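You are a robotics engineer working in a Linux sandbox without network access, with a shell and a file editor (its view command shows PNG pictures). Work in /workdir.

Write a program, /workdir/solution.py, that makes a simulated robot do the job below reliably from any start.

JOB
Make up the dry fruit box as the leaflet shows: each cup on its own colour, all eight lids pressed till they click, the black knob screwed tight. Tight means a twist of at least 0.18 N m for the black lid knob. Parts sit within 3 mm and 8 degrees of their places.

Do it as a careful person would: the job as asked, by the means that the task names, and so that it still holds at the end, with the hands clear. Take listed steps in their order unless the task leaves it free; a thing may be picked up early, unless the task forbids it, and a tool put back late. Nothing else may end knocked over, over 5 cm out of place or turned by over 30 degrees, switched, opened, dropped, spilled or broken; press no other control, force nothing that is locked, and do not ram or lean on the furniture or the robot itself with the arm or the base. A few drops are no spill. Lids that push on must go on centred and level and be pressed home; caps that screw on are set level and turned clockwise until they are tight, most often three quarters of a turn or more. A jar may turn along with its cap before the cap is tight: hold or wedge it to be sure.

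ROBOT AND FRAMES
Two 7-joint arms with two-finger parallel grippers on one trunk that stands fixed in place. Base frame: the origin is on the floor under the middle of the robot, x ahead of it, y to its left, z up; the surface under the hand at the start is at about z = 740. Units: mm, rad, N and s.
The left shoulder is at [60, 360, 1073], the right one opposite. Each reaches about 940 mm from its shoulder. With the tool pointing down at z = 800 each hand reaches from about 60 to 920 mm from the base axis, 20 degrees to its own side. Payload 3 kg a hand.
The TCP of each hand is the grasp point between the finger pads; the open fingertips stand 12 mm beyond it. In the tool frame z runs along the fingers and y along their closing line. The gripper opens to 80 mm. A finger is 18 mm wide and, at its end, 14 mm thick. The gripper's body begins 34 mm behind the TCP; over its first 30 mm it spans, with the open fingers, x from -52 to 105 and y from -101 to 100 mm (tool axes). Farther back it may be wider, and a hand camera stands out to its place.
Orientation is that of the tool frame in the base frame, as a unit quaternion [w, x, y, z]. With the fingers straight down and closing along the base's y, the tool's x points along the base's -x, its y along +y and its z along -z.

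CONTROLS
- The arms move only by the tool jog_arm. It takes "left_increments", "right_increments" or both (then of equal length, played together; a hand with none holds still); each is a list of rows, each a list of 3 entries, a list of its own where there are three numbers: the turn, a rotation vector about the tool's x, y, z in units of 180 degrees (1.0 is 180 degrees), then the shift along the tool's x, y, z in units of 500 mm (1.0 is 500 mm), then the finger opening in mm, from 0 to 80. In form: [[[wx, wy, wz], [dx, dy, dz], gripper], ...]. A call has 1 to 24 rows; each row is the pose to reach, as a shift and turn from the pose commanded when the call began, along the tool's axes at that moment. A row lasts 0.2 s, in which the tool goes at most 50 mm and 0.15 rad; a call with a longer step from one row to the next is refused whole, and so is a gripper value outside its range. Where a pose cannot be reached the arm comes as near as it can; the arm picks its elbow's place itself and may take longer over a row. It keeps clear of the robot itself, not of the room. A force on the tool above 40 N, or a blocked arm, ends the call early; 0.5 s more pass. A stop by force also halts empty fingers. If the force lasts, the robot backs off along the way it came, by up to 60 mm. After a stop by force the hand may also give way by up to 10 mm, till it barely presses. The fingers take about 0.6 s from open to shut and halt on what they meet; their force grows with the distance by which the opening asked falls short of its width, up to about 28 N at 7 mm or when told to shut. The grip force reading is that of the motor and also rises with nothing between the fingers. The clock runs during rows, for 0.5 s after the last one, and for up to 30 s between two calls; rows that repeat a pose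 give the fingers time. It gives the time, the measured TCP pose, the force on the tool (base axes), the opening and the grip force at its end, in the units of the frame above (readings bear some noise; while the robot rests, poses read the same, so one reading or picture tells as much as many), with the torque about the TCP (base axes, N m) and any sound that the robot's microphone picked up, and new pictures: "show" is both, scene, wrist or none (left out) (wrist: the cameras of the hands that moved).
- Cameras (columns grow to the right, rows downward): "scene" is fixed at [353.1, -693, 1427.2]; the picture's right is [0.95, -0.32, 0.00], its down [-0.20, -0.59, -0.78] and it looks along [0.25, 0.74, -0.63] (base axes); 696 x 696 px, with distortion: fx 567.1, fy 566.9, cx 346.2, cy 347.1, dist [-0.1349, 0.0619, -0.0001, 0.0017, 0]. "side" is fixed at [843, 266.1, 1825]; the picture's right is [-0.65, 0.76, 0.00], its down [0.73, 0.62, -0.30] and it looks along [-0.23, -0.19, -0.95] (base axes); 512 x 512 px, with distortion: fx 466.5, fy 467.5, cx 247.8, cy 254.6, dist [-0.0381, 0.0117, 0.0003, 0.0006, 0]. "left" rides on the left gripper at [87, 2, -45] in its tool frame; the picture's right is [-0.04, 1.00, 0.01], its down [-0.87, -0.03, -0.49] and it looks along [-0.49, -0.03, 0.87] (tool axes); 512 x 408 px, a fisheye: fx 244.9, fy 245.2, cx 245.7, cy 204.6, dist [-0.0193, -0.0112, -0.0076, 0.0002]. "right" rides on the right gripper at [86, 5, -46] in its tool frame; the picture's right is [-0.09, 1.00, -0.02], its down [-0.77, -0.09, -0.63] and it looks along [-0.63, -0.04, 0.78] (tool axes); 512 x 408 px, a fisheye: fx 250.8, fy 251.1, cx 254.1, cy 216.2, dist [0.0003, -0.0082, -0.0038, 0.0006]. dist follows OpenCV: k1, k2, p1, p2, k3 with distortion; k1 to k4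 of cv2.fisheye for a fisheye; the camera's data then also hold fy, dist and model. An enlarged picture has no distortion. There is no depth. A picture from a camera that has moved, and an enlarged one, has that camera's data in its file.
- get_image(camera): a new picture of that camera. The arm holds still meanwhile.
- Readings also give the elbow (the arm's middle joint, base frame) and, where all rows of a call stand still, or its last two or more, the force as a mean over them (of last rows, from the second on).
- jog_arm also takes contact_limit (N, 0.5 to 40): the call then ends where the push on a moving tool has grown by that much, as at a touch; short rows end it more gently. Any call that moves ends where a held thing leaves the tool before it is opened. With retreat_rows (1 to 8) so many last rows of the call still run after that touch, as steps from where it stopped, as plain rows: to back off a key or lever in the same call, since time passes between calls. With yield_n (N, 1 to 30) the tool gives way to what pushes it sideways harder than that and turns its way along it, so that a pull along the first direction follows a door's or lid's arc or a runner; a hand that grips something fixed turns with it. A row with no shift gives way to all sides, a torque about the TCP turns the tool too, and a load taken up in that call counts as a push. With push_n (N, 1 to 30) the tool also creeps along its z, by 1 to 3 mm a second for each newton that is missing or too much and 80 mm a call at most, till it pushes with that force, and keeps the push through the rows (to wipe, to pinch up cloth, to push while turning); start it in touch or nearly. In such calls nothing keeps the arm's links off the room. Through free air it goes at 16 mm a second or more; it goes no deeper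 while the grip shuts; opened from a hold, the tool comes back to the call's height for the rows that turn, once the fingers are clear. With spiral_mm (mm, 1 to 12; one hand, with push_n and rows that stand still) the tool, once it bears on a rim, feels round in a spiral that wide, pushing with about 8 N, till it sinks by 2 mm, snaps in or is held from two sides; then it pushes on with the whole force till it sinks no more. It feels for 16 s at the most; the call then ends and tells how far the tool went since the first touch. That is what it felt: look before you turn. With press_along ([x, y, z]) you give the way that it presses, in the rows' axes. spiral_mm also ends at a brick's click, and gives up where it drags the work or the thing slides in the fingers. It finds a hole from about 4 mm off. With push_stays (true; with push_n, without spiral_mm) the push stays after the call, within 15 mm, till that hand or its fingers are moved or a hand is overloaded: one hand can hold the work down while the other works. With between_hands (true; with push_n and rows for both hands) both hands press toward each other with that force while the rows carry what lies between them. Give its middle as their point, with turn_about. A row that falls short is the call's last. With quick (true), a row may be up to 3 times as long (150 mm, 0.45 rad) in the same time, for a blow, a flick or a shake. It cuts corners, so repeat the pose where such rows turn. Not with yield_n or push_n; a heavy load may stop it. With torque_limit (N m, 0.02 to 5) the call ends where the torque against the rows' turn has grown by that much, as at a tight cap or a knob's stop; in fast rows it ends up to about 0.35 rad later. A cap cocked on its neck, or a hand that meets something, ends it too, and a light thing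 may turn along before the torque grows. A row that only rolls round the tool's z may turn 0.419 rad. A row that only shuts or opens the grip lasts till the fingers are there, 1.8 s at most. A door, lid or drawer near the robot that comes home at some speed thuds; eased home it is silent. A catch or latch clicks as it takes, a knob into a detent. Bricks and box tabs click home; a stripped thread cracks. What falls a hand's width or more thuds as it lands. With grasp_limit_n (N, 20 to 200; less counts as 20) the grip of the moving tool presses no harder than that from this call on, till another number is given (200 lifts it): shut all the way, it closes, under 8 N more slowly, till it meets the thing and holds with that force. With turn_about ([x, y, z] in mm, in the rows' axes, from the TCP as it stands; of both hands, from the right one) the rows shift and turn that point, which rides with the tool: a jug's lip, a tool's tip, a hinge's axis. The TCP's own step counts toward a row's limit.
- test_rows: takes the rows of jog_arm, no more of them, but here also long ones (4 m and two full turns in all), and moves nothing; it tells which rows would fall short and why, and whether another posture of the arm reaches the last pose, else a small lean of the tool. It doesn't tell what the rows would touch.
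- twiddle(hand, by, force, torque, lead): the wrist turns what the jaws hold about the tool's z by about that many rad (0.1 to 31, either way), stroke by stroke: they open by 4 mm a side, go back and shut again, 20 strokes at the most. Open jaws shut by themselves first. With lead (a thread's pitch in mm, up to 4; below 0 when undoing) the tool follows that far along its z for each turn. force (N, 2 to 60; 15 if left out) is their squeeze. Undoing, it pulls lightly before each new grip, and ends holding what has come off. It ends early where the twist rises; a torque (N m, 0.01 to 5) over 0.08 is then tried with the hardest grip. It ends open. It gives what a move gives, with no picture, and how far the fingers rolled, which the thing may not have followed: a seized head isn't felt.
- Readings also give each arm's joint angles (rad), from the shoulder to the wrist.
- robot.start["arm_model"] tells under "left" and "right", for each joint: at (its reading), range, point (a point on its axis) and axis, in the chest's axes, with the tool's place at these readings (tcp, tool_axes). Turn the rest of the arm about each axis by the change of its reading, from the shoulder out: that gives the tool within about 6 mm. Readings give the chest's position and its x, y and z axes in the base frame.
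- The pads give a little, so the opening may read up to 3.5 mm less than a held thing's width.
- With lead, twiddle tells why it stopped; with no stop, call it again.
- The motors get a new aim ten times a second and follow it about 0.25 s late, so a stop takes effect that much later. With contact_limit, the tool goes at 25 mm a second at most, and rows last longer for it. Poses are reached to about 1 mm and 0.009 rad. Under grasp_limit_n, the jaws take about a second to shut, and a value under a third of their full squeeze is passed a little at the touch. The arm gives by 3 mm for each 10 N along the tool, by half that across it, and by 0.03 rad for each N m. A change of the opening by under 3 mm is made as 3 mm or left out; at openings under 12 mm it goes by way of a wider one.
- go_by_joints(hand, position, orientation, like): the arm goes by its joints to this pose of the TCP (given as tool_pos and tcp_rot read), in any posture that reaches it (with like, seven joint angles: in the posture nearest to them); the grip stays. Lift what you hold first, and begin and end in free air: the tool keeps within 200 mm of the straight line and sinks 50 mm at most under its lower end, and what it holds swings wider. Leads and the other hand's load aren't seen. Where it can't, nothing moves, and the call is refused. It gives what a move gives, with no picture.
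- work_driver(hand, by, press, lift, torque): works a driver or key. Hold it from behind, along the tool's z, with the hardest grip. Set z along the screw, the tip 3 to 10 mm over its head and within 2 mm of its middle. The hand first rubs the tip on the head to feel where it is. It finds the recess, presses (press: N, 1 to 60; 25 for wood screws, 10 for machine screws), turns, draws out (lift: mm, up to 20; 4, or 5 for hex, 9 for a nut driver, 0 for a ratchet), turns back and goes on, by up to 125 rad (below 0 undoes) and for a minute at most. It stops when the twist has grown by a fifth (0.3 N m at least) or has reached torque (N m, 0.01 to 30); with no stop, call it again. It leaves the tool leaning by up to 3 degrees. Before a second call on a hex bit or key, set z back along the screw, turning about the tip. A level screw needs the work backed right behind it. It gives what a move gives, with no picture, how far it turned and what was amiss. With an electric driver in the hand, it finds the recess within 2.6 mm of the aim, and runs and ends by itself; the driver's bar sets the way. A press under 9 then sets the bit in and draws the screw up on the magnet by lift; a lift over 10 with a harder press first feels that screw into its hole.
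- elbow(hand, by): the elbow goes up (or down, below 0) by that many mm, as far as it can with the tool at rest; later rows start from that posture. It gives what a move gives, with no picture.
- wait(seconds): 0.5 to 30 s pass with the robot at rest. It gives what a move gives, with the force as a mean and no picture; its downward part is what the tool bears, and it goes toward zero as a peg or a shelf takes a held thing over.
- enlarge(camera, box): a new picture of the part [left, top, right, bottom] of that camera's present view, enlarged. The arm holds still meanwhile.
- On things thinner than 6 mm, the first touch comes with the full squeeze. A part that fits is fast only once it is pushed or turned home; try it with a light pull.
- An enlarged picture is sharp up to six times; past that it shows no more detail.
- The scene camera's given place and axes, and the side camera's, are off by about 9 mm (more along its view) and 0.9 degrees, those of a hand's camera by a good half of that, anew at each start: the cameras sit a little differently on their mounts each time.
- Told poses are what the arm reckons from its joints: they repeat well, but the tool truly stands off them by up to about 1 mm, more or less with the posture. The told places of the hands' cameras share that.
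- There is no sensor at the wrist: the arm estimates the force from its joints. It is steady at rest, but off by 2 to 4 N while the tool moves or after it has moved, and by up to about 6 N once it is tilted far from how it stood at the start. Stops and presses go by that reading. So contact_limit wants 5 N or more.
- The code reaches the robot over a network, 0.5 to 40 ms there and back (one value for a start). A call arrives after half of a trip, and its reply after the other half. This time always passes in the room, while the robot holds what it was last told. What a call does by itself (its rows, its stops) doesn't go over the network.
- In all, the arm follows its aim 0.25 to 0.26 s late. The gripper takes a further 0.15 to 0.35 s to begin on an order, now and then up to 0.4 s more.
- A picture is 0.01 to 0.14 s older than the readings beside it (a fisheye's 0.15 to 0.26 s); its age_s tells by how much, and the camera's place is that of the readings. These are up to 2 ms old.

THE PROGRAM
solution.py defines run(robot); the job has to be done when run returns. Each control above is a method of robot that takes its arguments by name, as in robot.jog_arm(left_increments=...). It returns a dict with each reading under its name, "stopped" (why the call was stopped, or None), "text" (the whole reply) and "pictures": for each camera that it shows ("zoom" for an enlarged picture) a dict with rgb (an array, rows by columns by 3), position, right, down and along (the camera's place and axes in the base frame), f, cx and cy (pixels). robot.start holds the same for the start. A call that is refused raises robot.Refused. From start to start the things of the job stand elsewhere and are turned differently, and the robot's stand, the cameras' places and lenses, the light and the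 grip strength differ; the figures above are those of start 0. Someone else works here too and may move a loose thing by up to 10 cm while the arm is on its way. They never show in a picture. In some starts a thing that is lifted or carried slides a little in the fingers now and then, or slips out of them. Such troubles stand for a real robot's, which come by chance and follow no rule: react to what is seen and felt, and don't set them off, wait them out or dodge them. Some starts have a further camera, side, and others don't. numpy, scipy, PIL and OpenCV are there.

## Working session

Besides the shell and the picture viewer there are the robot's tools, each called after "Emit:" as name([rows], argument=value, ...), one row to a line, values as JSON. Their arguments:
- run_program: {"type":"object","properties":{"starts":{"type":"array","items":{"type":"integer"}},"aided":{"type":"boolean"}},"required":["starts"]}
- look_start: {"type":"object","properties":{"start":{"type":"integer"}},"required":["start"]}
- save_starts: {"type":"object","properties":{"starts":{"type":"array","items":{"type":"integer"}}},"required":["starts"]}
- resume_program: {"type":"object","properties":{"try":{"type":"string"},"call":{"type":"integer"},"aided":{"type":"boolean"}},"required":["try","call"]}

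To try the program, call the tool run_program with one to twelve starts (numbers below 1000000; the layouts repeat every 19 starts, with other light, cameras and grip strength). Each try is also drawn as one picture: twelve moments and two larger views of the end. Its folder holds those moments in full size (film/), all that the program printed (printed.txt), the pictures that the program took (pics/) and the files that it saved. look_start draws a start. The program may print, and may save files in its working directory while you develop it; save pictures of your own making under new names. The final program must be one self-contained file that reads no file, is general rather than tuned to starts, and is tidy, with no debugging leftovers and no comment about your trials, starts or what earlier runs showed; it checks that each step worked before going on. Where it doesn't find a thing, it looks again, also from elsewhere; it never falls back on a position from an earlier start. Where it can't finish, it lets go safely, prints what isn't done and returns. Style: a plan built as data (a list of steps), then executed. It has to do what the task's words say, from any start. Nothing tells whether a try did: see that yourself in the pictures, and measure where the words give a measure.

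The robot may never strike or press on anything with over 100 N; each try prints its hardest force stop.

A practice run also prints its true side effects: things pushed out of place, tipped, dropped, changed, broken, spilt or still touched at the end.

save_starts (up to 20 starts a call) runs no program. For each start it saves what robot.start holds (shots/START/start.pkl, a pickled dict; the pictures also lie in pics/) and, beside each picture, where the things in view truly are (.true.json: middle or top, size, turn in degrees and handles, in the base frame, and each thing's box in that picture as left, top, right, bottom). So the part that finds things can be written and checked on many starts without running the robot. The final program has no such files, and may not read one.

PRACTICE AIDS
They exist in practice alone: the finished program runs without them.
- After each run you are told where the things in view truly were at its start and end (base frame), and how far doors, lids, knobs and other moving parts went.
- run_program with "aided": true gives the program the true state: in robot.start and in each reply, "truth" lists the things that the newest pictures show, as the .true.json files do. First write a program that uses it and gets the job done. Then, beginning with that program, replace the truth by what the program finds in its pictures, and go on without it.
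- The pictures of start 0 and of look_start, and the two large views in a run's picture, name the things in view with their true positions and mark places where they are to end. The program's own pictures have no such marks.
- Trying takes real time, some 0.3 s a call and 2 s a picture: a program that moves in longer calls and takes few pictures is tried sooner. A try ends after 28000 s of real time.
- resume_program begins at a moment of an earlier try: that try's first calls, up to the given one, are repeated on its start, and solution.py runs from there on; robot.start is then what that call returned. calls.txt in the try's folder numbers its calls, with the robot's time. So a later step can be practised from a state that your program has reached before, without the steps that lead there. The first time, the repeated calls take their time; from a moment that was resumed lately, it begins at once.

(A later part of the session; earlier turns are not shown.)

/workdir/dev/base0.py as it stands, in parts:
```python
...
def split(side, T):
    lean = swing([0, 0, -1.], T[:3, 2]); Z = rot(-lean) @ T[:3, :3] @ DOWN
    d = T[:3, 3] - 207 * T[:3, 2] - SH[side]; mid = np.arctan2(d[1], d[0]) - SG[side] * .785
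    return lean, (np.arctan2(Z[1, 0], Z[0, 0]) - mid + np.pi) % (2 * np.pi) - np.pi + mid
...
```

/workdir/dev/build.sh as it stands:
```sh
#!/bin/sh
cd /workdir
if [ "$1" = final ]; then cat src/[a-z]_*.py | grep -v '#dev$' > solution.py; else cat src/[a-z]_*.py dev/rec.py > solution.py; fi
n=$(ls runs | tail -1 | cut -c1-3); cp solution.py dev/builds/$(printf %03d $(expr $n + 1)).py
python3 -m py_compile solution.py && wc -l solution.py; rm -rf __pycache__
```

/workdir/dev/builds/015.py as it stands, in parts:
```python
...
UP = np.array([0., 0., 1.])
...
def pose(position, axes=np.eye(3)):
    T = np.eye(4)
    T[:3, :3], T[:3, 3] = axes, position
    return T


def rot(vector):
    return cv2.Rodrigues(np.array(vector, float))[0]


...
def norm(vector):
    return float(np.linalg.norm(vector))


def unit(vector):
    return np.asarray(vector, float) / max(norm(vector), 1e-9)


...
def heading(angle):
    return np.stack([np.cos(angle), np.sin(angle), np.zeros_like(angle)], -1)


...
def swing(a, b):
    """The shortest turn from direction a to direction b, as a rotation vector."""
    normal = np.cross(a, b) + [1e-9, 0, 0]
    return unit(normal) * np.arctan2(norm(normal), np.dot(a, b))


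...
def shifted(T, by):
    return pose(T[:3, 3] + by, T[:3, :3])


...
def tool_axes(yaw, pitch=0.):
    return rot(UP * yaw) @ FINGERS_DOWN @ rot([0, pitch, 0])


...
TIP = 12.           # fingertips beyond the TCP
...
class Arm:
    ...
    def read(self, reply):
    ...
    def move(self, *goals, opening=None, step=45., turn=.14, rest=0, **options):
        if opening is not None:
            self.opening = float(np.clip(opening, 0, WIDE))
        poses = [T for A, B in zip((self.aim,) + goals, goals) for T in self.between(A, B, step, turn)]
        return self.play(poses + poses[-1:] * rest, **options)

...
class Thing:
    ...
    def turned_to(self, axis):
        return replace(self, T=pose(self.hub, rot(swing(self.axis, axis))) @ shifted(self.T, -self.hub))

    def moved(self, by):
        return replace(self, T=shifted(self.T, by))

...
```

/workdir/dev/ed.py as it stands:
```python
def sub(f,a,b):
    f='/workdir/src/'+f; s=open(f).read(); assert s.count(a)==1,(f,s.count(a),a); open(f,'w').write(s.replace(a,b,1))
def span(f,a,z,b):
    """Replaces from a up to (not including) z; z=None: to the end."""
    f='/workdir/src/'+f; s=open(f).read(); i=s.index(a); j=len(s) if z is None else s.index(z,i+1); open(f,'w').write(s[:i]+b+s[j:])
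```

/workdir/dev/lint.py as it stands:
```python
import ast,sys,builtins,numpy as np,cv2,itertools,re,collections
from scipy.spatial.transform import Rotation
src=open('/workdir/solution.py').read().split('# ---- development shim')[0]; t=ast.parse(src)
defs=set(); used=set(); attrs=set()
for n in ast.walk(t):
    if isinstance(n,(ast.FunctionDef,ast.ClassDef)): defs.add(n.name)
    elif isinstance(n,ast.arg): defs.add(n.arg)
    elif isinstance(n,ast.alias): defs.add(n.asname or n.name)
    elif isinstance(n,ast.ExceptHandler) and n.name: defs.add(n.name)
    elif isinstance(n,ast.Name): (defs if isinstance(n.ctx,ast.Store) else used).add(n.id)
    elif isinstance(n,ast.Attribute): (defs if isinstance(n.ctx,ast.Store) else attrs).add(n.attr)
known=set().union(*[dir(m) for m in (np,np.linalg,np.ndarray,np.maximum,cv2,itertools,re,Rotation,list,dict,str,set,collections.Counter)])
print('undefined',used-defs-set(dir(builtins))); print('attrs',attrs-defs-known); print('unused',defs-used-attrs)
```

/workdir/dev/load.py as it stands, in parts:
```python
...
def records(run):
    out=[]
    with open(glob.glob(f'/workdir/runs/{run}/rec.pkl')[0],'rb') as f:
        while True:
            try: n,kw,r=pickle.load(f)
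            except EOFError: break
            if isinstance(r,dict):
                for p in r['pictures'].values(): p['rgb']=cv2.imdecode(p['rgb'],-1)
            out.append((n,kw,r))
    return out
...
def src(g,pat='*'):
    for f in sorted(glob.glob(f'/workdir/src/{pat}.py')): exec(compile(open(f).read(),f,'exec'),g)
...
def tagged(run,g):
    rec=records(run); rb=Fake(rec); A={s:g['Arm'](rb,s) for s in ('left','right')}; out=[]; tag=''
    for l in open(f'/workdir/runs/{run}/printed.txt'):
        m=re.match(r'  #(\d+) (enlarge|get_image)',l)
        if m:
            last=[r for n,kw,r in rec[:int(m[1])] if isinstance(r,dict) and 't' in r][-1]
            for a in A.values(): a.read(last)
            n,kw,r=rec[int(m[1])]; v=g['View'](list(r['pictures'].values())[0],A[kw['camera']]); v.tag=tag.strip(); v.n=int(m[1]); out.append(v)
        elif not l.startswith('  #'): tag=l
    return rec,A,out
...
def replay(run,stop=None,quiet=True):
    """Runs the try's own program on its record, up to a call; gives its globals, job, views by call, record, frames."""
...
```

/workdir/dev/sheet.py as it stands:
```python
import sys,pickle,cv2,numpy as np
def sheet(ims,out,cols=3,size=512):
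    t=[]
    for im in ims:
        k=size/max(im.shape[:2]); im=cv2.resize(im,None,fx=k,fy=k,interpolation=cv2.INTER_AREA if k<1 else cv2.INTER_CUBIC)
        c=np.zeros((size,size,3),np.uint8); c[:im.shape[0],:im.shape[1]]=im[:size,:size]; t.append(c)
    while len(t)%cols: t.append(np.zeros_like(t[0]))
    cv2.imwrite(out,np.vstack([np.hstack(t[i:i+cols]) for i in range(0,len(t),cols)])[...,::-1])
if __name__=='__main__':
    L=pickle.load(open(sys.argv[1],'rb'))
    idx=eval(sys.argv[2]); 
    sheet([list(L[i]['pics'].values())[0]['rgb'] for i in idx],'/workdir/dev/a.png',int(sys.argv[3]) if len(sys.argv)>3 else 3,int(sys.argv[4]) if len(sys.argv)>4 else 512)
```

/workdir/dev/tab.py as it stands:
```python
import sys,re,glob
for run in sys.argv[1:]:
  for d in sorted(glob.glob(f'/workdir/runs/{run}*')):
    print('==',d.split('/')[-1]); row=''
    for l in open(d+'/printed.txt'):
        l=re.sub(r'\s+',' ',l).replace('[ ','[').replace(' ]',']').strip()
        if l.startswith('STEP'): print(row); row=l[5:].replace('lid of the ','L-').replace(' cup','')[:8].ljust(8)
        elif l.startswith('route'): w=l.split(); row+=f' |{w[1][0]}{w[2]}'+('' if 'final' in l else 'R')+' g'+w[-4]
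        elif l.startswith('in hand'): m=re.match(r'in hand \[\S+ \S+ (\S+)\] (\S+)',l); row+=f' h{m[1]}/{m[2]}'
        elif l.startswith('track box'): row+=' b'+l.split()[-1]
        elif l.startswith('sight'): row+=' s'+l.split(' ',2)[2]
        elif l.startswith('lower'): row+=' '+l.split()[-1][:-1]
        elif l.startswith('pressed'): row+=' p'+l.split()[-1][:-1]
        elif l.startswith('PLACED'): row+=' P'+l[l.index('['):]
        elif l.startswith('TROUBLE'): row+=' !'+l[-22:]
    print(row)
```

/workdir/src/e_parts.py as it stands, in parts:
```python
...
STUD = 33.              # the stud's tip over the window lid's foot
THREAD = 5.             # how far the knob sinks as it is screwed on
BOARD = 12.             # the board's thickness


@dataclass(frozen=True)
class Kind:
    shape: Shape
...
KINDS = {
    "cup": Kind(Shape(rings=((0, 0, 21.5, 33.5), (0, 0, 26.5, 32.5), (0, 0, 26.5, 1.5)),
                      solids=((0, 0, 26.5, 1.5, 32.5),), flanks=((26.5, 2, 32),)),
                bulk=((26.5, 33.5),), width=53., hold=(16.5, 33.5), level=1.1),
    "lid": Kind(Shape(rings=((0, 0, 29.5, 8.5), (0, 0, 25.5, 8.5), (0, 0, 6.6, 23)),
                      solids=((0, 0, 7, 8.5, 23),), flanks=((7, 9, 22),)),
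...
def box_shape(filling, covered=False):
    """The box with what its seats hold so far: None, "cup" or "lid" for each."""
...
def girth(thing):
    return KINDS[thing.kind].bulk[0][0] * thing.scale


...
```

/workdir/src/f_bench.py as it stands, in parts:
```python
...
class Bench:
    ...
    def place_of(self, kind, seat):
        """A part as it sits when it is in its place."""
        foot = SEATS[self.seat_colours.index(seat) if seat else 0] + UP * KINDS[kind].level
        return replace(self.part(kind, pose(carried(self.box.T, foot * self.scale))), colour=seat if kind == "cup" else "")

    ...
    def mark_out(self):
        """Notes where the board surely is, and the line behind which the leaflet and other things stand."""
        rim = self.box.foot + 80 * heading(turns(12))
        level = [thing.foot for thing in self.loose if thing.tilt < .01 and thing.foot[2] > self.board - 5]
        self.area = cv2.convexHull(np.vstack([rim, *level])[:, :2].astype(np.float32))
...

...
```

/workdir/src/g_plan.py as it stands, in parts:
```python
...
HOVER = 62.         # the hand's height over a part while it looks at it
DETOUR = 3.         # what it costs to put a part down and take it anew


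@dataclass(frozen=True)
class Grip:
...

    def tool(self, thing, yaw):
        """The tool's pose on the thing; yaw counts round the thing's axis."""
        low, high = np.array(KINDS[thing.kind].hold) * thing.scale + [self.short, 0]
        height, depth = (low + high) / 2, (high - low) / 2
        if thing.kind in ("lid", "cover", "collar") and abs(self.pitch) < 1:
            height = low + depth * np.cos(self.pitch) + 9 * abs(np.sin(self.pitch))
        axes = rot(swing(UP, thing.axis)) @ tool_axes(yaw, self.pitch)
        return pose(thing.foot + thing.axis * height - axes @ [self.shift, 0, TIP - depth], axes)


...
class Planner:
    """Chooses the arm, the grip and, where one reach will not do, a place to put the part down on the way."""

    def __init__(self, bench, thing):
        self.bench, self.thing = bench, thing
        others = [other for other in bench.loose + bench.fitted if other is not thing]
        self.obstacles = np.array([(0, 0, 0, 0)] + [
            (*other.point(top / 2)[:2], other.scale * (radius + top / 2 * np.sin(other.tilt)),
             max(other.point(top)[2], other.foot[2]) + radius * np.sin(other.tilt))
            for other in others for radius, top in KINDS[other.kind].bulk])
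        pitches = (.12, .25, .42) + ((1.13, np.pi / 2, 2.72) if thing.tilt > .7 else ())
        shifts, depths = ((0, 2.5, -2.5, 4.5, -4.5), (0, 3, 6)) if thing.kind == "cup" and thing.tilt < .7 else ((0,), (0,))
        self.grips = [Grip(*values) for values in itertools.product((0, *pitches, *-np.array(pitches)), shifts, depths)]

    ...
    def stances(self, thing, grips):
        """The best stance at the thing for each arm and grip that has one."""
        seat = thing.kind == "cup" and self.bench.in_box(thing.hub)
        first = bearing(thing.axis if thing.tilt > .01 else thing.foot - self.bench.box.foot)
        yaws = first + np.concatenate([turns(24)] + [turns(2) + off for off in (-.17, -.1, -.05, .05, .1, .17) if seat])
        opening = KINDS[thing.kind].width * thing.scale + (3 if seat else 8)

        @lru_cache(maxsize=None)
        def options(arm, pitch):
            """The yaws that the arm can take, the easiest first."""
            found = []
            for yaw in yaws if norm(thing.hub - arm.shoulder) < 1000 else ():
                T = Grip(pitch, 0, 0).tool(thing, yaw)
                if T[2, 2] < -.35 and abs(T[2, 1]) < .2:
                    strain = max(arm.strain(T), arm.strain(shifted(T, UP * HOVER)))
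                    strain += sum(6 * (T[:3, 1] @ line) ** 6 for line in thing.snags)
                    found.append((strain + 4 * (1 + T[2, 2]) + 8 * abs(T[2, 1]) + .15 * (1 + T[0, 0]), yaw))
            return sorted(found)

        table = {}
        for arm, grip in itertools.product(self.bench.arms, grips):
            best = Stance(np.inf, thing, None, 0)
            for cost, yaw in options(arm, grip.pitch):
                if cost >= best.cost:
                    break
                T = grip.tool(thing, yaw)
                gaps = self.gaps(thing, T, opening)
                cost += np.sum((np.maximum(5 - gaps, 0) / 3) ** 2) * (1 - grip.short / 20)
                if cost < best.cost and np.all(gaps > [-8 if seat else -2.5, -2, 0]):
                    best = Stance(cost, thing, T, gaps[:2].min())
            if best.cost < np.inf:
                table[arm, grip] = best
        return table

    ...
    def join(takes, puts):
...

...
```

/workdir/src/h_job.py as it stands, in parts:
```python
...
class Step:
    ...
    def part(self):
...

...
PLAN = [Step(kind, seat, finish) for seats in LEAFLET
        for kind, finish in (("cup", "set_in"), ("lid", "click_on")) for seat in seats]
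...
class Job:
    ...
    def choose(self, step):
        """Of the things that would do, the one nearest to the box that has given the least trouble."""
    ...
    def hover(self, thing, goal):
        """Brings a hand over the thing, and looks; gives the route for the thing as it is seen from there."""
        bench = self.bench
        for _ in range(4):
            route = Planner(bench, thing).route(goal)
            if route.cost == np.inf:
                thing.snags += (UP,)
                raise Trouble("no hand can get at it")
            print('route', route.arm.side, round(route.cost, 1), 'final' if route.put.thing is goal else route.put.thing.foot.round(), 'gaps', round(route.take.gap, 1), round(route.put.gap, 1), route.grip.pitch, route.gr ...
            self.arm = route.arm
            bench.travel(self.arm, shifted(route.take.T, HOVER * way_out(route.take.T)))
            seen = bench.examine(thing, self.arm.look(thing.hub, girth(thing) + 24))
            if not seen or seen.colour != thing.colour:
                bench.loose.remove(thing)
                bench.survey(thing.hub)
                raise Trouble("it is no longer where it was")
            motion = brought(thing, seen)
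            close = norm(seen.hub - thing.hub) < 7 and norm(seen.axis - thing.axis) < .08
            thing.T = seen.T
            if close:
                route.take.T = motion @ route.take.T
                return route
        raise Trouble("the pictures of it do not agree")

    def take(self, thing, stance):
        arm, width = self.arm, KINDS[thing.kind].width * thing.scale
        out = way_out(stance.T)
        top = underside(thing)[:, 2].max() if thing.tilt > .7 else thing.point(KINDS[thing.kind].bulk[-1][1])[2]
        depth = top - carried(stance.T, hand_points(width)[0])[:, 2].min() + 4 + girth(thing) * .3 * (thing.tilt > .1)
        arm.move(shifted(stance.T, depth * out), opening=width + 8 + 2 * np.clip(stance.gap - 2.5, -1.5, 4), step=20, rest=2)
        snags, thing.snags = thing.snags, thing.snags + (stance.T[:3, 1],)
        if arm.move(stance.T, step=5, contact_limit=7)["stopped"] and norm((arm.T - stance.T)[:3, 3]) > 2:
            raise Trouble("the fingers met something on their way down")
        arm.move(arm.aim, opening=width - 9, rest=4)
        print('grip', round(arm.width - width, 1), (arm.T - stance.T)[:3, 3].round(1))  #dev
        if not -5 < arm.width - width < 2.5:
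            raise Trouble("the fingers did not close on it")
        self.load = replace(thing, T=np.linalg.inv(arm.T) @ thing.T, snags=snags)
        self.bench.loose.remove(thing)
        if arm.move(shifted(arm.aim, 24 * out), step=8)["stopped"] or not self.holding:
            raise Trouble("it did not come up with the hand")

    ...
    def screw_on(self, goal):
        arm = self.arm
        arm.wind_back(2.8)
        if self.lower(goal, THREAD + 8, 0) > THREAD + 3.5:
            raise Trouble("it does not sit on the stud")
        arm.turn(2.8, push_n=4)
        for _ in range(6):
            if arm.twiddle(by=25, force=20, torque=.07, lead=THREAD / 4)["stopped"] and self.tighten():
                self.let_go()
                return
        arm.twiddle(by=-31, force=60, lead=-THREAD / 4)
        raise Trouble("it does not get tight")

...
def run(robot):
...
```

```bash
cd /workdir/dev; python3 - <<'EOF'
from ed import *
span('g_plan.py','    def tool(self','@dataclass\nclass Stance','''    def tool(self, thing, yaw, cant=0.):
        """The tool's pose on the thing; yaw counts round the thing's axis, and a cant will tip the thing as it is gripped."""
        low, high = np.array(KINDS[thing.kind].hold) * thing.scale + [self.short, 0]
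        height, depth = (low + high) / 2, (high - low) / 2
        if thing.kind in ("lid", "cover", "collar") and abs(self.pitch) < 1:
            height = low + depth * np.cos(self.pitch) + 9 * abs(np.sin(self.pitch)) + 23 * abs(cant)
        axes = rot(swing(UP, thing.axis)) @ rot(heading(yaw) * cant) @ tool_axes(yaw, self.pitch)
        return pose(thing.foot + thing.axis * height - axes @ [self.shift, 0, TIP - depth], axes)


''')
sub('g_plan.py','''    def __init__(self, bench, thing):
        self.bench, self.thing = bench, thing
''','''    def __init__(self, bench, thing, thorough=False):
        self.bench, self.thing = bench, thing
        self.cants = (0, .08, -.08, .16, -.16) if thorough else (0,)
''')
sub('g_plan.py','''(.12, .25, .42) + ((1.13, np.pi / 2, 2.72) if thing.tilt > .7 else ())''','''(.12, .25, .42) + (.33, .6, .8) * thorough + (1.13, np.pi / 2, 2.72) * (thing.tilt > .7)''')
span('g_plan.py','            """The yaws that the arm','        table = {}','''            """The yaws and cants that the arm can take, the easiest first."""
            found = []
            for yaw, cant in itertools.product(yaws, cants) if norm(thing.hub - arm.shoulder) < 1000 else ():
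                T = Grip(pitch, 0, 0).tool(thing, yaw, cant)
                if T[2, 2] < -.35 and abs(T[2, 1]) < .2:
                    strain = max(arm.strain(T), arm.strain(shifted(T, UP * HOVER)))
                    lean = 4 * (1 + T[2, 2]) + 8 * abs(T[2, 1]) + (girth(thing) * cant) ** 2 / 6
                    snags = sum(6 * (T[:3, 1] @ line) ** 6 for line in thing.snags)
                    found.append((strain + lean + snags + .15 * (1 + T[0, 0]), yaw, cant))
            return sorted(found)

''')
sub('g_plan.py','for cost, yaw in options','for cost, yaw, cant in options')
sub('g_plan.py','T = grip.tool(thing, yaw)','T = grip.tool(thing, yaw, cant)')
sub('g_plan.py','''        opening = KINDS[thing.kind].width''','''        cants = self.cants if thing is self.thing else (0,)
        opening = KINDS[thing.kind].width''')
sub('h_job.py','''            if route.cost == np.inf:
''','''            if route.cost > AWKWARD:
                route = Planner(bench, thing, thorough=True).route(goal)
            if route.cost == np.inf:
''')
sub('g_plan.py','''take it anew
''','''take it anew
AWKWARD = 14.       # a cost that makes a wider search worth while
''')
sub('h_job.py','''        self.load = replace(thing, T=np.linalg.inv(arm.T) @ thing.T, snags=snags)
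''','''        line = arm.T[:3, 1]
        squared = thing.turned_to(unit(thing.axis - (thing.axis @ line) * line))
        self.load = replace(thing, T=np.linalg.inv(arm.T) @ squared.T, snags=snags)
        self.load.T[1, 3] = 0 if abs(thing.axis @ line) > .05 else self.load.T[1, 3]
''')
sub('e_parts.py','THREAD = 5. ','THREAD = 6.5')
sub('e_parts.py','BOARD = 12. ',"LEAD = 1.25             # the thread's pitch\nBOARD = 12. ")
sub('h_job.py','lead=THREAD / 4','lead=LEAD'); sub('h_job.py','lead=-THREAD / 4','lead=-LEAD')
sub('h_job.py','> THREAD + 3.5','> THREAD + 5'); sub('h_job.py','''        for _ in range(6):
            if arm.twiddle''','''        for _ in range(8):
            if arm.twiddle''')
EOF
cat > plan.py <<'EOF'
"""Offline planner test: layouts from the printed logs."""
from load import *
src(globals())
import time
start=pickle.load(open('/workdir/shots/0/start.pkl','rb'))
class R(Fake):
    def __init__(s): s.start=start
def layout(d):
    txt=open(d+'/printed.txt').read()
    m=re.search(r'\[\(array\(\[(.*?)\]\), np.float64\((.*?)\)',txt); foot=np.array(eval(m[1])); s=float(m[2])
    P=[(k,c,np.array(p.split(),float),int(t)) for k,c,p,t in re.findall(r'FOUND (\w+) (\w*) ?\[(.*?)\] (\d+)',txt)]
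    return foot,s,P
def dump(run):
    g,job,V,rec,fr=replay(run,int(re.findall(r'#(\d+)',open(f'/workdir/runs/{run}/printed.txt').read().split('LACK')[0])[-1]))
    b=job.bench; pickle.dump(dict(T=b.box.T,s=b.scale,board=b.board,col=b.seat_colours,P=[(t.kind,t.colour,t.T) for t in b.loose]),open(f'/workdir/dev/lay/{int(run.split("start")[1])%19}.pkl','wb'))
def setup(L,M=np.eye(4)):
    job=Job(R()); b=job.bench
    b.box=Thing('box',box_shape([None]*7),M@L['T'],L['s']); b.frame=b.box.T; b.board=L['board']+M[2,3]; b.seat_colours=L['col']
    b.loose=[replace(b.part(k,M@T),colour=c) for k,c,T in L['P']]; b.mark_out(); return job
def play(job,show=6):
    b=job.bench; out=[]
    for step in PLAN:
        t=job.choose(step); b.loose.remove(t); legs=[]; t0=time.time(); p=t.foot
        for _ in range(4):
            goal=b.place_of(step.kind,step.seat); r=Planner(b,t).route(goal); th=r.cost>AWKWARD
            if th: r=Planner(b,t,True).route(goal)
            legs.append((r,th))
            if not r.arm or r.put.thing is goal: break
            t=r.put.thing
        if max(r.cost for r,_ in legs)>show+3*(step.kind=='cup') or legs[0][1]:
            out.append(f"{step.kind}{step.seat[:1]}@{p[0]:.0f},{p[1]:.0f}:"+'>'.join('NONE' if not r.arm else f"{'T'*th}{r.arm.side[0]}{r.cost:.0f}(p{r.grip.pitch:.1f} g{r.take.gap:.0f}/{r.put.gap:.0f})" for r,th in legs)+(f' {time.time()-t0:.0f}s' if time.time()-t0>8 else ''))
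        b.done.append((step.kind,step.seat)); b.wanted-=Counter([step.part])
    return out
EOF
mkdir -p lay; python3 - <<'EOF'
from plan import *
for r in ('010_start20','010_start3','010_start4','015_start0','015_start2','015_start5','015_start17'): dump(r)
for l in (17,2,5,0,3):
    print(l,play(setup(pickle.load(open(f'lay/{l}.pkl','rb')))))
EOF
```

```text
17 ['lidy@830,-5:Tr9(p0.3 g28/7)']
2 []
5 []
0 []Traceback (most recent call last):
  File "<stdin>", line 4, in <module>
  File "/workdir/dev/plan.py", line 31, in play
    out.append(f"{step.kind}{step.seat[:1]}@{p[0]:.0f},{p[1]:.0f}:"+'>'.join('NONE' if not r.arm else f"{'T'*th}{r.arm.side[0]}{r.cost:.0f}(p{r.grip.pitch:.1f} g{r.take.gap:.0f}/{r.put.gap:.0f})" for r,th in legs)+(f' {time.time()-t0:.0f}s' if time.time()-t0>8 else ''))
                                                                    ~~~~~~~~^^^^^^^^^^^^^^^^^^^^^^^^^^^^^^^^^^^^^^^^^^^^^^^^^^^^^^^^^^^^^^^^^^^^^^^^^^^^^^^^^^^^^^^^^^^^^^^^^^^^^^^^^^^^^^^^^^^^^^^^^^^^^^^^^^^^^^^^^
  File "/workdir/dev/plan.py", line 31, in <genexpr>
    out.append(f"{step.kind}{step.seat[:1]}@{p[0]:.0f},{p[1]:.0f}:"+'>'.join('NONE' if not r.arm else f"{'T'*th}{r.arm.side[0]}{r.cost:.0f}(p{r.grip.pitch:.1f} g{r.take.gap:.0f}/{r.put.gap:.0f})" for r,th in legs)+(f' {time.time()-t0:.0f}s' if time.time()-t0>8 else ''))
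                                                                                                         ~~~^~~
TypeError: can't multiply sequence by non-int of type 'numpy.bool'
```

```bash
cd /workdir/dev; sed -i "s/'T'\*th/'T'*bool(th)/" plan.py; python3 - <<'EOF'
from ed import *
span('h_job.py','        line = arm.T[:3, 1]\n','        self.bench.loose.remove(thing)\n        if arm.move(shifted(arm.aim, 24','''        load = replace(thing, T=np.linalg.inv(arm.T) @ thing.T, snags=snags)
        load = load.turned_to(unit(load.axis * [1, 0, 1]))      # the pads square it and centre it
        self.load = load.moved(load.foot * [0, -1, 0])
''')
EOF
./build.sh; python3 lint.py
```

```text
1530 solution.py
undefined set()
attrs {'get_image', 'Refused', 'jog_arm', 'enlarge'}
unused {'run', '_', 'slip_on', '__init__', 'set_in', 'screw_on', '__str__', 'click_on'}
```

Emit:
run_program(starts=[36,6,8,10,15,16], aided=true)

```text
start 36: the program ran to its end; ended at 915 s after 432 calls; force stops 0; side effects: none; picture: runs/016_start36/film.png
truly, at the start (base frame, mm): red cashew cup middle [711.0, -537.0, 768.0], turned 10.0 degrees; blue almond cup middle [804.0, -363.0, 768.0], turned 165.0 degrees; yellow raisin cup middle [588.0, -248.0, 768.0], turned 16.0 degrees; purple pistachio cup middle [507.0, -377.0, 768.0], turned -35.0 degrees; orange cardamom cup middle [805.0, -439.0, 765.0], turned -5.0 degrees; green melon seed cup middle [659.0, -348.0, 768.0], turned -135.0 degrees; white date cup middle [594.0, -521.0, 768.0], turned 170.0 degrees; brass knob collar middle [576.0, -180.0, 757.0], turned 160.0 degrees; small clear cup lid middle [831.0, -4.0, 763.0], turned 137.0 degrees; small clear cup lid middle [755.0, 10.0, 763.0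], turned -98.0 degrees; small clear cup lid middle [617.0, 256.0, 762.0], turned 81.0 degrees; small clear cup lid middle [644.0, 149.0, 763.0], turned 170.0 degrees; small clear cup lid middle [639.0, 57.0, 763.0], turned 10.0 degrees; small clear cup lid middle [625.0, -21.0, 763.0], turned 70.0 degrees; small clear cup lid middle [536.0, -97.0, 761.0], turned 170.0 degrees; large window lid middle [819.0, 156.0, 768.0], turned 14.0 degrees
truly, at the end (base frame, mm): red cashew cup middle [738.0, -136.0, 772.0], turned 13.0 degrees; blue almond cup middle [802.0, -150.0, 772.0], turned -159.0 degrees; yellow raisin cup middle [758.0, -198.0, 772.0], turned 107.0 degrees; purple pistachio cup middle [694.0, -185.0, 772.0], turned -2.0 degrees; orange cardamom cup middle [673.0, -123.0, 772.0], turned 166.0 degrees; green melon seed cup middle [717.0, -74.0, 772.0], turned -23.0 degrees; white date cup middle [781.0, -87.0, 772.0], turned -126.0 degrees; brass knob collar middle [738.0, -137.0, 826.0], turned 160.0 degrees; small clear cup lid middle [758.0, -198.0, 797.0], turned 115.0 degrees; small clear cup lid middle [738.0, -136.0, 797.0], turned -16.0 degrees; small clear cup lid middle [717.0, -74.0, 797.0], turned 54.0 degrees; small clear cup lid middle [781.0, -87.0, 797.0], turned 170.0 degrees; small clear cup lid middle [673.0, -123.0, 797.0], turned 17.0 degrees; small clear cup lid middle [802.0, -150.0, 797.0], turned 88.0 degrees; small clear cup lid middle [694.0, -185.0, 797.0], turned -174.0 degrees; large window lid middle [738.0, -136.0, 823.0], turned -45.0 degrees

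start 6: the program ran to its end; ended at 633 s after 375 calls; force stops 0; side effects: none; picture: runs/016_start6/film.png
truly, at the start (base frame, mm): red cashew cup middle [612.0, -334.0, 774.0], turned -6.0 degrees; blue almond cup middle [446.0, -395.0, 774.0], turned -165.0 degrees; yellow raisin cup middle [414.0, -283.0, 774.0], turned 158.0 degrees; purple pistachio cup middle [502.0, -229.0, 774.0], turned 39.0 degrees; orange cardamom cup middle [475.0, -299.0, 774.0], turned -13.0 degrees; green melon seed cup middle [352.0, -437.0, 774.0], turned 28.0 degrees; white date cup middle [529.0, -482.0, 774.0], turned 109.0 degrees; brass knob collar middle [354.0, -191.0, 763.0], turned 29.0 degrees; small clear cup lid middle [663.0, 11.0, 769.0], turned -39.0 degrees; small clear cup lid middle [597.0, 43.0, 769.0], turned 38.0 degrees; small clear cup lid middle [523.0, 285.0, 769.0], turned 12.0 degrees; small clear cup lid middle [497.0, 195.0, 769.0], turned 81.0 degrees; small clear cup lid middle [488.0, 116.0, 769.0], turned 123.0 degrees; small clear cup lid middle [464.0, 10.0, 769.0], turned 51.0 degrees; small clear cup lid middle [323.0, -302.0, 769.0], turned -170.0 degrees; large window lid middle [639.0, 178.0, 773.0], turned 83.0 degrees
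truly, at the end (base frame, mm): red cashew cup middle [575.0, -96.0, 777.0], turned 1.0 degrees; blue almond cup middle [630.0, -109.0, 777.0], turned 174.0 degrees; yellow raisin cup middle [591.0, -151.0, 777.0], turned 99.0 degrees; purple pistachio cup middle [536.0, -138.0, 777.0], turned 40.0 degrees; orange cardamom cup middle [519.0, -83.0, 777.0], turned -41.0 degrees; green melon seed cup middle [558.0, -42.0, 777.0], turned 15.0 degrees; white date cup middle [614.0, -54.0, 777.0], turned 170.0 degrees; brass knob collar middle [574.0, -97.0, 824.0], turned 36.0 degrees; small clear cup lid middle [575.0, -96.0, 799.0], turned -56.0 degrees; small clear cup lid middle [630.0, -109.0, 799.0], turned 109.0 degrees; small clear cup lid middle [558.0, -42.0, 799.0], turned -38.0 degrees; small clear cup lid middle [519.0, -83.0, 799.0], turned 97.0 degrees; small clear cup lid middle [536.0, -138.0, 799.0], turned 132.0 degrees; small clear cup lid middle [591.0, -151.0, 799.0], turned 21.0 degrees; small clear cup lid middle [614.0, -54.0, 799.0], turned -134.0 degrees; large window lid middle [575.0, -96.0, 822.0], turned 81.0 degrees

start 8: the program ran to its end; ended at 760 s after 388 calls; force stops 0; side effects: none; picture: runs/016_start8/film.png
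truly, at the start (base frame, mm): red cashew cup middle [603.0, -212.0, 765.0], turned -70.0 degrees; blue almond cup middle [690.0, -275.0, 765.0], turned 64.0 degrees; yellow raisin cup middle [482.0, -343.0, 765.0], turned -26.0 degrees; purple pistachio cup middle [499.0, -211.0, 765.0], turned -165.0 degrees; orange cardamom cup middle [688.0, -465.0, 765.0], turned -42.0 degrees; green melon seed cup middle [610.0, -304.0, 765.0], turned -151.0 degrees; white date cup middle [576.0, -383.0, 765.0], turned 148.0 degrees; brass knob collar middle [423.0, -131.0, 749.0], turned -105.0 degrees; small clear cup lid middle [716.0, 62.0, 760.0], turned 138.0 degrees; small clear cup lid middle [632.0, 69.0, 760.0], turned -74.0 degrees; small clear cup lid middle [523.0, 268.0, 760.0], turned -134.0 degrees; small clear cup lid middle [523.0, 188.0, 760.0], turned 57.0 degrees; small clear cup lid middle [531.0, 114.0, 760.0], turned -57.0 degrees; small clear cup lid middle [496.0, 10.0, 760.0], turned 52.0 degrees; small clear cup lid middle [479.0, -84.0, 760.0], turned 118.0 degrees; large window lid middle [683.0, 209.0, 765.0], turned -142.0 degrees
truly, at the end (base frame, mm): red cashew cup middle [639.0, -79.0, 769.0], turned -131.0 degrees; blue almond cup middle [702.0, -84.0, 769.0], turned 74.0 degrees; yellow raisin cup middle [666.0, -137.0, 769.0], turned 80.0 degrees; purple pistachio cup middle [602.0, -131.0, 769.0], turned -120.0 degrees; orange cardamom cup middle [576.0, -73.0, 769.0], turned -66.0 degrees; green melon seed cup middle [613.0, -21.0, 769.0], turned -32.0 degrees; white date cup middle [676.0, -26.0, 769.0], turned -148.0 degrees; brass knob collar middle [639.0, -79.0, 821.0], turned -103.0 degrees; small clear cup lid middle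 [666.0, -137.0, 793.0], turned -150.0 degrees; small clear cup lid middle [639.0, -79.0, 793.0], turned 13.0 degrees; small clear cup lid middle [613.0, -21.0, 793.0], turned -155.0 degrees; small clear cup lid middle [676.0, -26.0, 793.0], turned 75.0 degrees; small clear cup lid middle [576.0, -73.0, 793.0], turned -65.0 degrees; small clear cup lid middle [602.0, -131.0, 793.0], turned 79.0 degrees; small clear cup lid middle [702.0, -84.0, 793.0], turned 110.0 degrees; large window lid middle [639.0, -79.0, 818.0], turned -148.0 degrees

start 10: the program ran to its end; ended at 621 s after 380 calls; force stops 0; side effects: none; picture: runs/016_start10/film.png
truly, at the start (base frame, mm): red cashew cup middle [590.0, 9.0, 766.0], turned 31.0 degrees; blue almond cup middle [687.0, -103.0, 766.0], turned -134.0 degrees; yellow raisin cup middle [526.0, -11.0, 766.0], turned 65.0 degrees; purple pistachio cup middle [597.0, -102.0, 766.0], turned -141.0 degrees; orange cardamom cup middle [499.0, -97.0, 766.0], turned 113.0 degrees; green melon seed cup middle [575.0, 89.0, 766.0], turned 124.0 degrees; white date cup middle [692.0, 42.0, 766.0], turned 136.0 degrees; brass knob collar middle [424.0, 130.0, 755.0], turned 117.0 degrees; small clear cup lid middle [653.0, 383.0, 761.0], turned -137.0 degrees; small clear cup lid middle [571.0, 384.0, 761.0], turned 136.0 degrees; small clear cup lid middle [383.0, 573.0, 761.0], turned 40.0 degrees; small clear cup lid middle [432.0, 474.0, 761.0], turned 130.0 degrees; small clear cup lid middle [439.0, 388.0, 761.0], turned -36.0 degrees; small clear cup lid middle [445.0, 285.0, 761.0], turned 11.0 degrees; small clear cup lid middle [447.0, 199.0, 761.0], turned -14.0 degrees; large window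 lid middle [564.0, 549.0, 766.0], turned -2.0 degrees
truly, at the end (base frame, mm): red cashew cup middle [597.0, 242.0, 770.0], turned 58.0 degrees; blue almond cup middle [658.0, 250.0, 770.0], turned -117.0 degrees; yellow raisin cup middle [635.0, 192.0, 770.0], turned 9.0 degrees; purple pistachio cup middle [573.0, 184.0, 770.0], turned -89.0 degrees; orange cardamom cup middle [535.0, 233.0, 770.0], turned 115.0 degrees; green melon seed cup middle [559.0, 291.0, 770.0], turned 30.0 degrees; white date cup middle [620.0, 300.0, 770.0], turned 43.0 degrees; brass knob collar middle [424.0, 130.0, 755.0], turned 117.0 degrees; small clear cup lid middle [658.0, 250.0, 794.0], turned -17.0 degrees; small clear cup lid middle [597.0, 242.0, 794.0], turned -159.0 degrees; small clear cup lid middle [620.0, 300.0, 794.0], turned 74.0 degrees; small clear cup lid middle [535.0, 233.0, 794.0], turned 118.0 degrees; small clear cup lid middle [559.0, 291.0, 794.0], turned -56.0 degrees; small clear cup lid middle [573.0, 184.0, 794.0], turned 49.0 degrees; small clear cup lid middle [635.0, 192.0, 794.0], turned -38.0 degrees; large window lid middle [597.0, 242.0, 818.0], turned -9.0 degrees

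start 15: the program ran to its end; ended at 846 s after 430 calls; force stops 0; side effects: none; picture: runs/016_start15/film.png
truly, at the start (base frame, mm): red cashew cup middle [650.0, -103.0, 758.0], turned -107.0 degrees; blue almond cup middle [590.0, -158.0, 758.0], turned 139.0 degrees; yellow raisin cup middle [459.0, 96.0, 758.0], turned 152.0 degrees; purple pistachio cup middle [474.0, 331.0, 758.0], turned 69.0 degrees; orange cardamom cup middle [604.0, -354.0, 752.0], turned 178.0 degrees; green melon seed cup middle [620.0, 196.0, 758.0], turned 47.0 degrees; white date cup middle [522.0, -149.0, 758.0], turned -118.0 degrees; brass knob collar middle [409.0, -311.0, 747.0], turned 128.0 degrees; small clear cup lid middle [491.0, 177.0, 753.0], turned -146.0 degrees; small clear cup lid middle [679.0, -308.0, 753.0], turned -63.0 degrees; small clear cup lid middle [461.0, 488.0, 749.0], turned -54.0 degrees; small clear cup lid middle [697.0, 214.0, 753.0], turned 97.0 degrees; small clear cup lid middle [514.0, 257.0, 753.0], turned 159.0 degrees; small clear cup lid middle [592.0, -265.0, 753.0], turned -44.0 degrees; small clear cup lid middle [724.0, -126.0, 753.0], turned -41.0 degrees; large window lid middle [663.0, 381.0, 757.0], turned -36.0 degrees
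truly, at the end (base frame, mm): red cashew cup middle [629.0, 62.0, 761.0], turned -76.0 degrees; blue almond cup middle [687.0, 59.0, 761.0], turned 131.0 degrees; yellow raisin cup middle [654.0, 10.0, 761.0], turned 86.0 degrees; purple pistachio cup middle [597.0, 13.0, 761.0], turned 112.0 degrees; orange cardamom cup middle [570.0, 65.0, 761.0], turned 90.0 degrees; green melon seed cup middle [602.0, 114.0, 761.0], turned 39.0 degrees; white date cup middle [661.0, 111.0, 761.0], turned 121.0 degrees; brass knob collar middle [628.0, 62.0, 809.0], turned 140.0 degrees; small clear cup lid middle [687.0, 59.0, 783.0], turned -154.0 degrees; small clear cup lid middle [661.0, 111.0, 783.0], turned -28.0 degrees; small clear cup lid middle [602.0, 114.0, 783.0], turned -7.0 degrees; small clear cup lid middle [629.0, 62.0, 783.0], turned -179.0 degrees; small clear cup lid middle [597.0, 13.0, 783.0], turned -176.0 degrees; small clear cup lid middle [570.0, 65.0, 783.0], turned -31.0 degrees; small clear cup lid middle [654.0, 10.0, 783.0], turned -70.0 degrees; large window lid middle [628.0, 63.0, 806.0], turned -29.0 degrees

start 16: the program ran to its end; ended at 900 s after 435 calls; force stops 0; side effects: none; picture: runs/016_start16/film.png
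truly, at the start (base frame, mm): red cashew cup middle [637.0, 197.0, 759.0], turned -62.0 degrees; blue almond cup middle [487.0, -253.0, 759.0], turned -51.0 degrees; yellow raisin cup middle [607.0, 99.0, 759.0], turned -38.0 degrees; purple pistachio cup middle [816.0, 29.0, 759.0], turned 11.0 degrees; orange cardamom cup middle [685.0, -508.0, 759.0], turned -68.0 degrees; green melon seed cup middle [591.0, -333.0, 759.0], turned 29.0 degrees; white date cup middle [743.0, -282.0, 759.0], turned -165.0 degrees; brass knob collar middle [515.0, -149.0, 749.0], turned -49.0 degrees; small clear cup lid middle [601.0, -234.0, 755.0], turned -15.0 degrees; small clear cup lid middle [702.0, 34.0, 755.0], turned 69.0 degrees; small clear cup lid middle [601.0, 356.0, 749.0], turned -19.0 degrees; small clear cup lid middle [681.0, -348.0, 755.0], turned -83.0 degrees; small clear cup lid middle [552.0, -57.0, 755.0], turned 5.0 degrees; small clear cup lid middle [599.0, 24.0, 755.0], turned -47.0 degrees; small clear cup lid middle [463.0, -443.0, 755.0], turned -11.0 degrees; large window lid middle [780.0, 195.0, 759.0], turned -47.0 degrees
truly, at the end (base frame, mm): red cashew cup middle [705.0, -105.0, 763.0], turned 107.0 degrees; blue almond cup middle [760.0, -117.0, 763.0], turned -69.0 degrees; yellow raisin cup middle [721.0, -160.0, 763.0], turned 63.0 degrees; purple pistachio cup middle [665.0, -147.0, 763.0], turned -157.0 degrees; orange cardamom cup middle [648.0, -92.0, 763.0], turned 153.0 degrees; green melon seed cup middle [688.0, -50.0, 763.0], turned 132.0 degrees; white date cup middle [743.0, -62.0, 763.0], turned -105.0 degrees; brass knob collar middle [704.0, -105.0, 810.0], turned -48.0 degrees; small clear cup lid middle [665.0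, -147.0, 785.0], turned -21.0 degrees; small clear cup lid middle [705.0, -105.0, 785.0], turned 101.0 degrees; small clear cup lid middle [688.0, -50.0, 785.0], turned 12.0 degrees; small clear cup lid middle [648.0, -92.0, 785.0], turned -89.0 degrees; small clear cup lid middle [760.0, -117.0, 785.0], turned 8.0 degrees; small clear cup lid middle [721.0, -160.0, 785.0], turned -70.0 degrees; small clear cup lid middle [743.0, -62.0, 785.0], turned 12.0 degrees; large window lid middle [704.0, -104.0, 807.0], turned -78.0 degrees
```

```bash
cd /workdir; cat > dev/odd.py <<'EOF'
import subprocess,sys,re,glob
for l in subprocess.run(['python3','/workdir/dev/tab.py',*sys.argv[1:]],capture_output=True,text=True).stdout.split('\n'):
    f=lambda p:[float(x) for x in re.findall(p,l)]
    if l.startswith('=='):
        t=open('/workdir/runs/'+l[3:]+'/printed.txt').read()
        print(l,*[x[:150] for x in re.findall(r'^(?:LACK Counter\(\{|twists|Stopped|Trace|\w+Error|The box is made).*',t,re.M)],set(re.findall(r"heard: (?!snap')[^']*",t)) or ''); continue
    odd='!' in l or 'R g' in l or l.startswith('knob') or any(x<.7 for x in f(r' h\S+/(\S+)')) or any(x<.66 for x in f(r' b(0\S+)')) or any(x>8 for x in f(r'\|[lr]([\d.]+)')) or any(x<.55 for x in f(r'P\[.*?\] (\S+)')) or any(x>4 for x in f(r'free (\d+)')) or len(f(r' p(-?\d\S*)'))>1 or any(x<-4 for x in f(r' h(\S+)/'))
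    if odd: print(l.replace(' free ',' f'))
EOF
python3 dev/odd.py 016
```

```text
== 016_start10 Stopped: collar failed 6 times. Not done: collar, knob. 
L-orange |l0.1 g10.1 !rs did not close on it |l0.0 g10.1 h-0.8/0.88 b0.88 s[-0.3 -0.1 0.6] 0.51 11.6 1.3 p-5.1 P[-0.2 -0.4 0.3] 0.77 f0 0 0.75
green    |l5.5 g-0.7 |l4.9 g-1.0 h-0.6/0.84 b0.79 15.3 6.4 5.7 P[0.4 0.6 -0.9] 0.5 f0 -4 0.56
L-green  |l0.2 g6.4 !no longer where it was |l0.0 g6.4 h-0.8/0.9 b0.87 s[-0.8 0.7 0.8] 0.55 12.8 0.9 p-4.6 P[0.1 -0.3 0.5] 0.85 f0 1 0.84
collar   |l0.0 g9.4 !no longer where it was |l0.0 g9.4 !no longer where it was |l0.0 g9.4 !no longer where it was |l0.0 g9.4 !no longer where it was |l0.0 g9.4 !no longer where it was |l0.0 g9.4 !no longer where it was
== 016_start15 twists 0.25 [0.17 0.39 0.5  0.49] The box is made up. 
yellow   |l2.0 g3.1 !s now the measured one |l2.0 g3.1 h-0.6/0.8 b0.92 15.1 -0.4 P[-0.2 0.1 0.1] 0.75 f1 0 0.75
L-green  |l0.3 g6.8 h-0.7/0.66 b0.79 s[0.4 -0.7 -0.7] 0.62 12.4 3.3 3.3 p-0.7 P[-0.1 0.3 1.4] 0.9 f1 2 0.88
window l |l0.0 g29.9 ! come up with the hand |l0.0 g29.9 !s now the measured one |l0.0 g29.9 h1.2/0.93 b0.62 11.7 3.5 3.4 p0.3 P[0.4 -0.2 0.9] 0.93 f0 1 0.93
knob     |r0.0 g17.9 h1.2/0.91 b0.98 s[0.1 0.3 -1.2] 0.94 14.3 8. 8. P[1.7 0.6 -0.3] 1.0 f0 -1 1.0
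== 016_start16 LACK Counter({('cup', 'red'): 1}) twists 0.09 [0.26 0.27 0.46 0.67] The box is made up. 
orange   |r2.1 g3.6 !hing on their way down |r2.3 g3.0 h-0.1/0.95 b0.79 14.6 7.7 6.9 P[-0.2 0.4 0.8] 0.77 f0 1 0.74
knob     |r0.3 g17.8 |r0.0 g17.8 h1.6/0.98 b0.96 s[0.2 -0.3 -1.1] 0.94 15.1 6.8 6.8 P[1.2 -1.4 -0.1] 0.98 f0 0 0.98
== 016_start36 twists 0.09 [0.35 0.45 0.24 0.5 ] The box is made up. 
L-yellow |l10.0R g31.8 h0.7/0.94 6. 3.6 2.7 |r0.1 g4.6 h-0.6/0.9 b0.93 s[-0.9 0.8 1.] 0.72 11.9 0.2 p-2.5 P[-0. -0.3 -0.] 0.92 f0 0 0.91
window l |l2.1 g33.7 h0.6/0.95 b0.61 11.7 2.5 2.4 p-0.6 P[-0.2 -0.3 0.8] 0.89 f0 1 0.9
knob     |r0.0 g20.2 h0.8/0.98 b0.95 s[-0. 0.1 -1.2] 0.88 14.1 9.7 9.7 P[-0.1 -1.3 -0.1] 0.97 f0 0 0.98
== 016_start6 Stopped: knob failed 6 times. Not done: knob. 
red      |r0.0 g37.5 ! come up with the hand |r0.0 g37.5 h-0.2/0.9 b0.94 15.1 -0.2 P[-0.3 0.2 0.4] 0.86 f0 1 0.85
L-orange |r0.0 g5.2 h-5.3/0.83 b0.84 s[-0.4 -0.4 1.5] 0.43 12. 2.8 2.7 p-4.6 P[-0.2 -0.3 0.9] 0.74 f1 1 0.75
window l |l0.0 g29.3 h0.6/0.94 b0.64 12.6 3.1 3. p1. P[0.8 -0.5 0.8] 0.91 f0 1 0.88
knob     |r0.0 g17.6 ! no hand can get at it ! no hand can get at it ! no hand can get at it ! no hand can get at it ! no hand can get at it ! no hand can get at it
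== 016_start8 twists -0.16 [0.05 0.21 0.3  0.31 0.72] The box is made up. 
knob     |r0.0 g19.6 h1./0.92 b0.94 s[0.6 -0.2 -1.1] 0.88 14.1 7.6 7.6 P[1.4 1.1 -0.4] 0.98 f0 -1 0.98
```

```bash
cd /workdir; sed -n '/^STEP collar/,$p' runs/016_start10/printed.txt | grep -E "ex collar" | head -4; grep "FOUND knob" runs/016_start6/printed.txt; sed -n '/^STEP knob/,$p' runs/016_start6/printed.txt | grep -E "ex knob" | head; sed -n '1,/^LACK/p' runs/016_start16/printed.txt | grep -E "ex .*\[ ?6[34][0-9]\.[0-9 ] +(19|20)[0-9]\." ; sed -n '/^STEP window/,/^STEP coll/p' runs/016_start15/printed.txt | grep -vE "ex (cup|lid|knob|collar)|enlarge" | cut -c1-210 | head -32; cat > dev/t1.py <<'EOF'
from load import *
ims=[]
for rn,key in (('016_start10','STEP collar'),('016_start6','STEP knob')):
    t=open(f'/workdir/runs/{rn}/printed.txt').read(); n=int(re.search(r'#(\d+) enlarge',t[t.index(key):])[1]); print(n)
    ims.append(cv2.resize(records(rn)[n][2]['pictures']['zoom']['rgb'],(480,480)))
cv2.imwrite('a.png',np.hstack(ims)[...,::-1])
EOF
cd dev; python3 t1.py
```

```text
    ex collar  [425.6 129.6 750.8] 0 0.84 [143. 102.  47.] False True True
    ex collar  [425.4 128.1 748.5] 0 0.87 [242. 183.  90.] True True True
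    ex collar  [425.4 129.4 750.9] 0 0.84 [151. 109.  50.] False True True
    ex collar  [425.3 128.  748.5] 0 0.9 [221. 167.  84.] True True True
FOUND knob  [ 668.7 -415.3  767.7] 0 0.88
    ex knob  [ 691.7 -416.5  775.9] 179 0.91 [28. 22. 16.] True True True
    ex cup orange [635.2 195.4 741.3] 0 0.94 [223.  86.  59.] True True True
STEP window lid
route left 0.0 final gaps 117.8 29.9 0 0 0
  #335 593.5 l [662.0, 383.3, 829.4] F [-1.1, 1.9, -0.6] Tz 0.17 w 79.5 0.1  
    ex cover  [664.9 380.8 743.1] 0 0.99 [122. 111.  94.] True True True
  #337 595.5 l [663.3, 380.6, 790.2] F [-1.3, 0.6, 0.5] Tz -0.07 w 26.1 0.0  
  #338 597.0 l [665.2, 380.6, 768.7] F [-1.9, 1.1, 0.9] Tz -0.06 w 26.1 0.1 {'contact_limit': 7} 
  #339 598.9 l [665.3, 380.6, 768.5] F [-1.9, 1.1, 1.1] Tz -0.08 w 8.9 33.0  
grip -0.6 [ 0.4 -0.2 -0.1]
  #340 600.3 l [665.5, 381.0, 792.4] F [-0.6, 2.3, 0.3] Tz -0.09 w 0.0 25.8  ['stopped in row 4 (left hand): the held thing left the tool; the commanded pose is now the measured one']
window lid: it did not come up with the hand
TROUBLE window lid it did not come up with the hand
  #341 602.0 l [665.5, 380.9, 792.4] F [-0.6, 2.3, 0.3] Tz -0.09 w 7.9 0.0  
  #342 603.1 l [665.3, 380.4, 832.0] F [-0.7, 1.9, -0.9] Tz -0.12 w 7.9 0.0  
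  #343 606.7 l [692.1, 431.1, 1006.5] F [-1.5, 2.0, -1.3] Tz 0.04 w 79.9 0.1  
    ex cover  [663.4 381.3 741.4] 0 1.0 [144. 134. 116.] True True True
route left 0.0 final gaps 117.0 29.9 0 0 0
  #345 612.3 l [663.4, 381.3, 828.5] F [0.2, 0.8, 0.7] Tz -0.08 w 79.9 0.0  
    ex cover  [665.7 381.  743.5] 0 0.98 [125. 114.  96.] True True True
  #347 613.8 l [666.2, 381.0, 790.4] F [0.0, 0.1, 0.2] Tz -0.04 w 25.4 0.1  
  #348 615.3 l [666.1, 381.3, 768.4] F [-1.9, 0.7, -0.1] Tz 0.05 w 25.4 0.1 {'contact_limit': 7} 
  #349 617.2 l [666.1, 381.3, 768.3] F [-1.8, 0.3, -0.2] Tz 0.01 w 8.9 33.4  
grip -0.6 [ 0.4  0.3 -0.7]
  #350 618.5 l [665.5, 380.6, 792.7] F [-0.3, 2.1, -1.4] Tz -0.1 w 8.9 32.8  
  #351 619.7 l [656.6, 305.8, 826.0] F [-1.3, 1.0, -0.2] Tz -0.06 w 0.0 25.7  ['stopped in row 4 (left hand): the held thing left the tool; the commanded pose is now the measured one']
window lid: the left hand did not get to where it was sent: stopped in row 4 (left hand): the held thing left the tool; the commanded pose is now the measured one
TROUBLE window lid the left hand did not get to where it was sent: stopped in row 4 (left hand): the held thing left the tool; the commanded pose is now the measured one
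  #352 621.2 l [656.6, 305.5, 825.7] F [-0.5, 0.7, 0.6] Tz -0.04 w 7.9 0.1  
  #353 622.4 l [656.6, 305.8, 865.7] F [-2.4, 1.5, 0.4] Tz -0.16 w 7.9 0.0  
  #354 625.7 l [683.2, 357.0, 1006.3] F [0.0, 2.7, -0.7] Tz 0.02 w 79.9 0.1  
    ex cover  [660.6 351.7 741.1] 0 1.0 [129. 120. 102.] True True True
route left 0.0 final gaps 117.5 29.9 0 0 0
  #356 631.1 l [659.9, 351.3, 828.5] F [-1.4, 1.2, 0.4] Tz 0.0 w 79.9 0.0  
345
362
```

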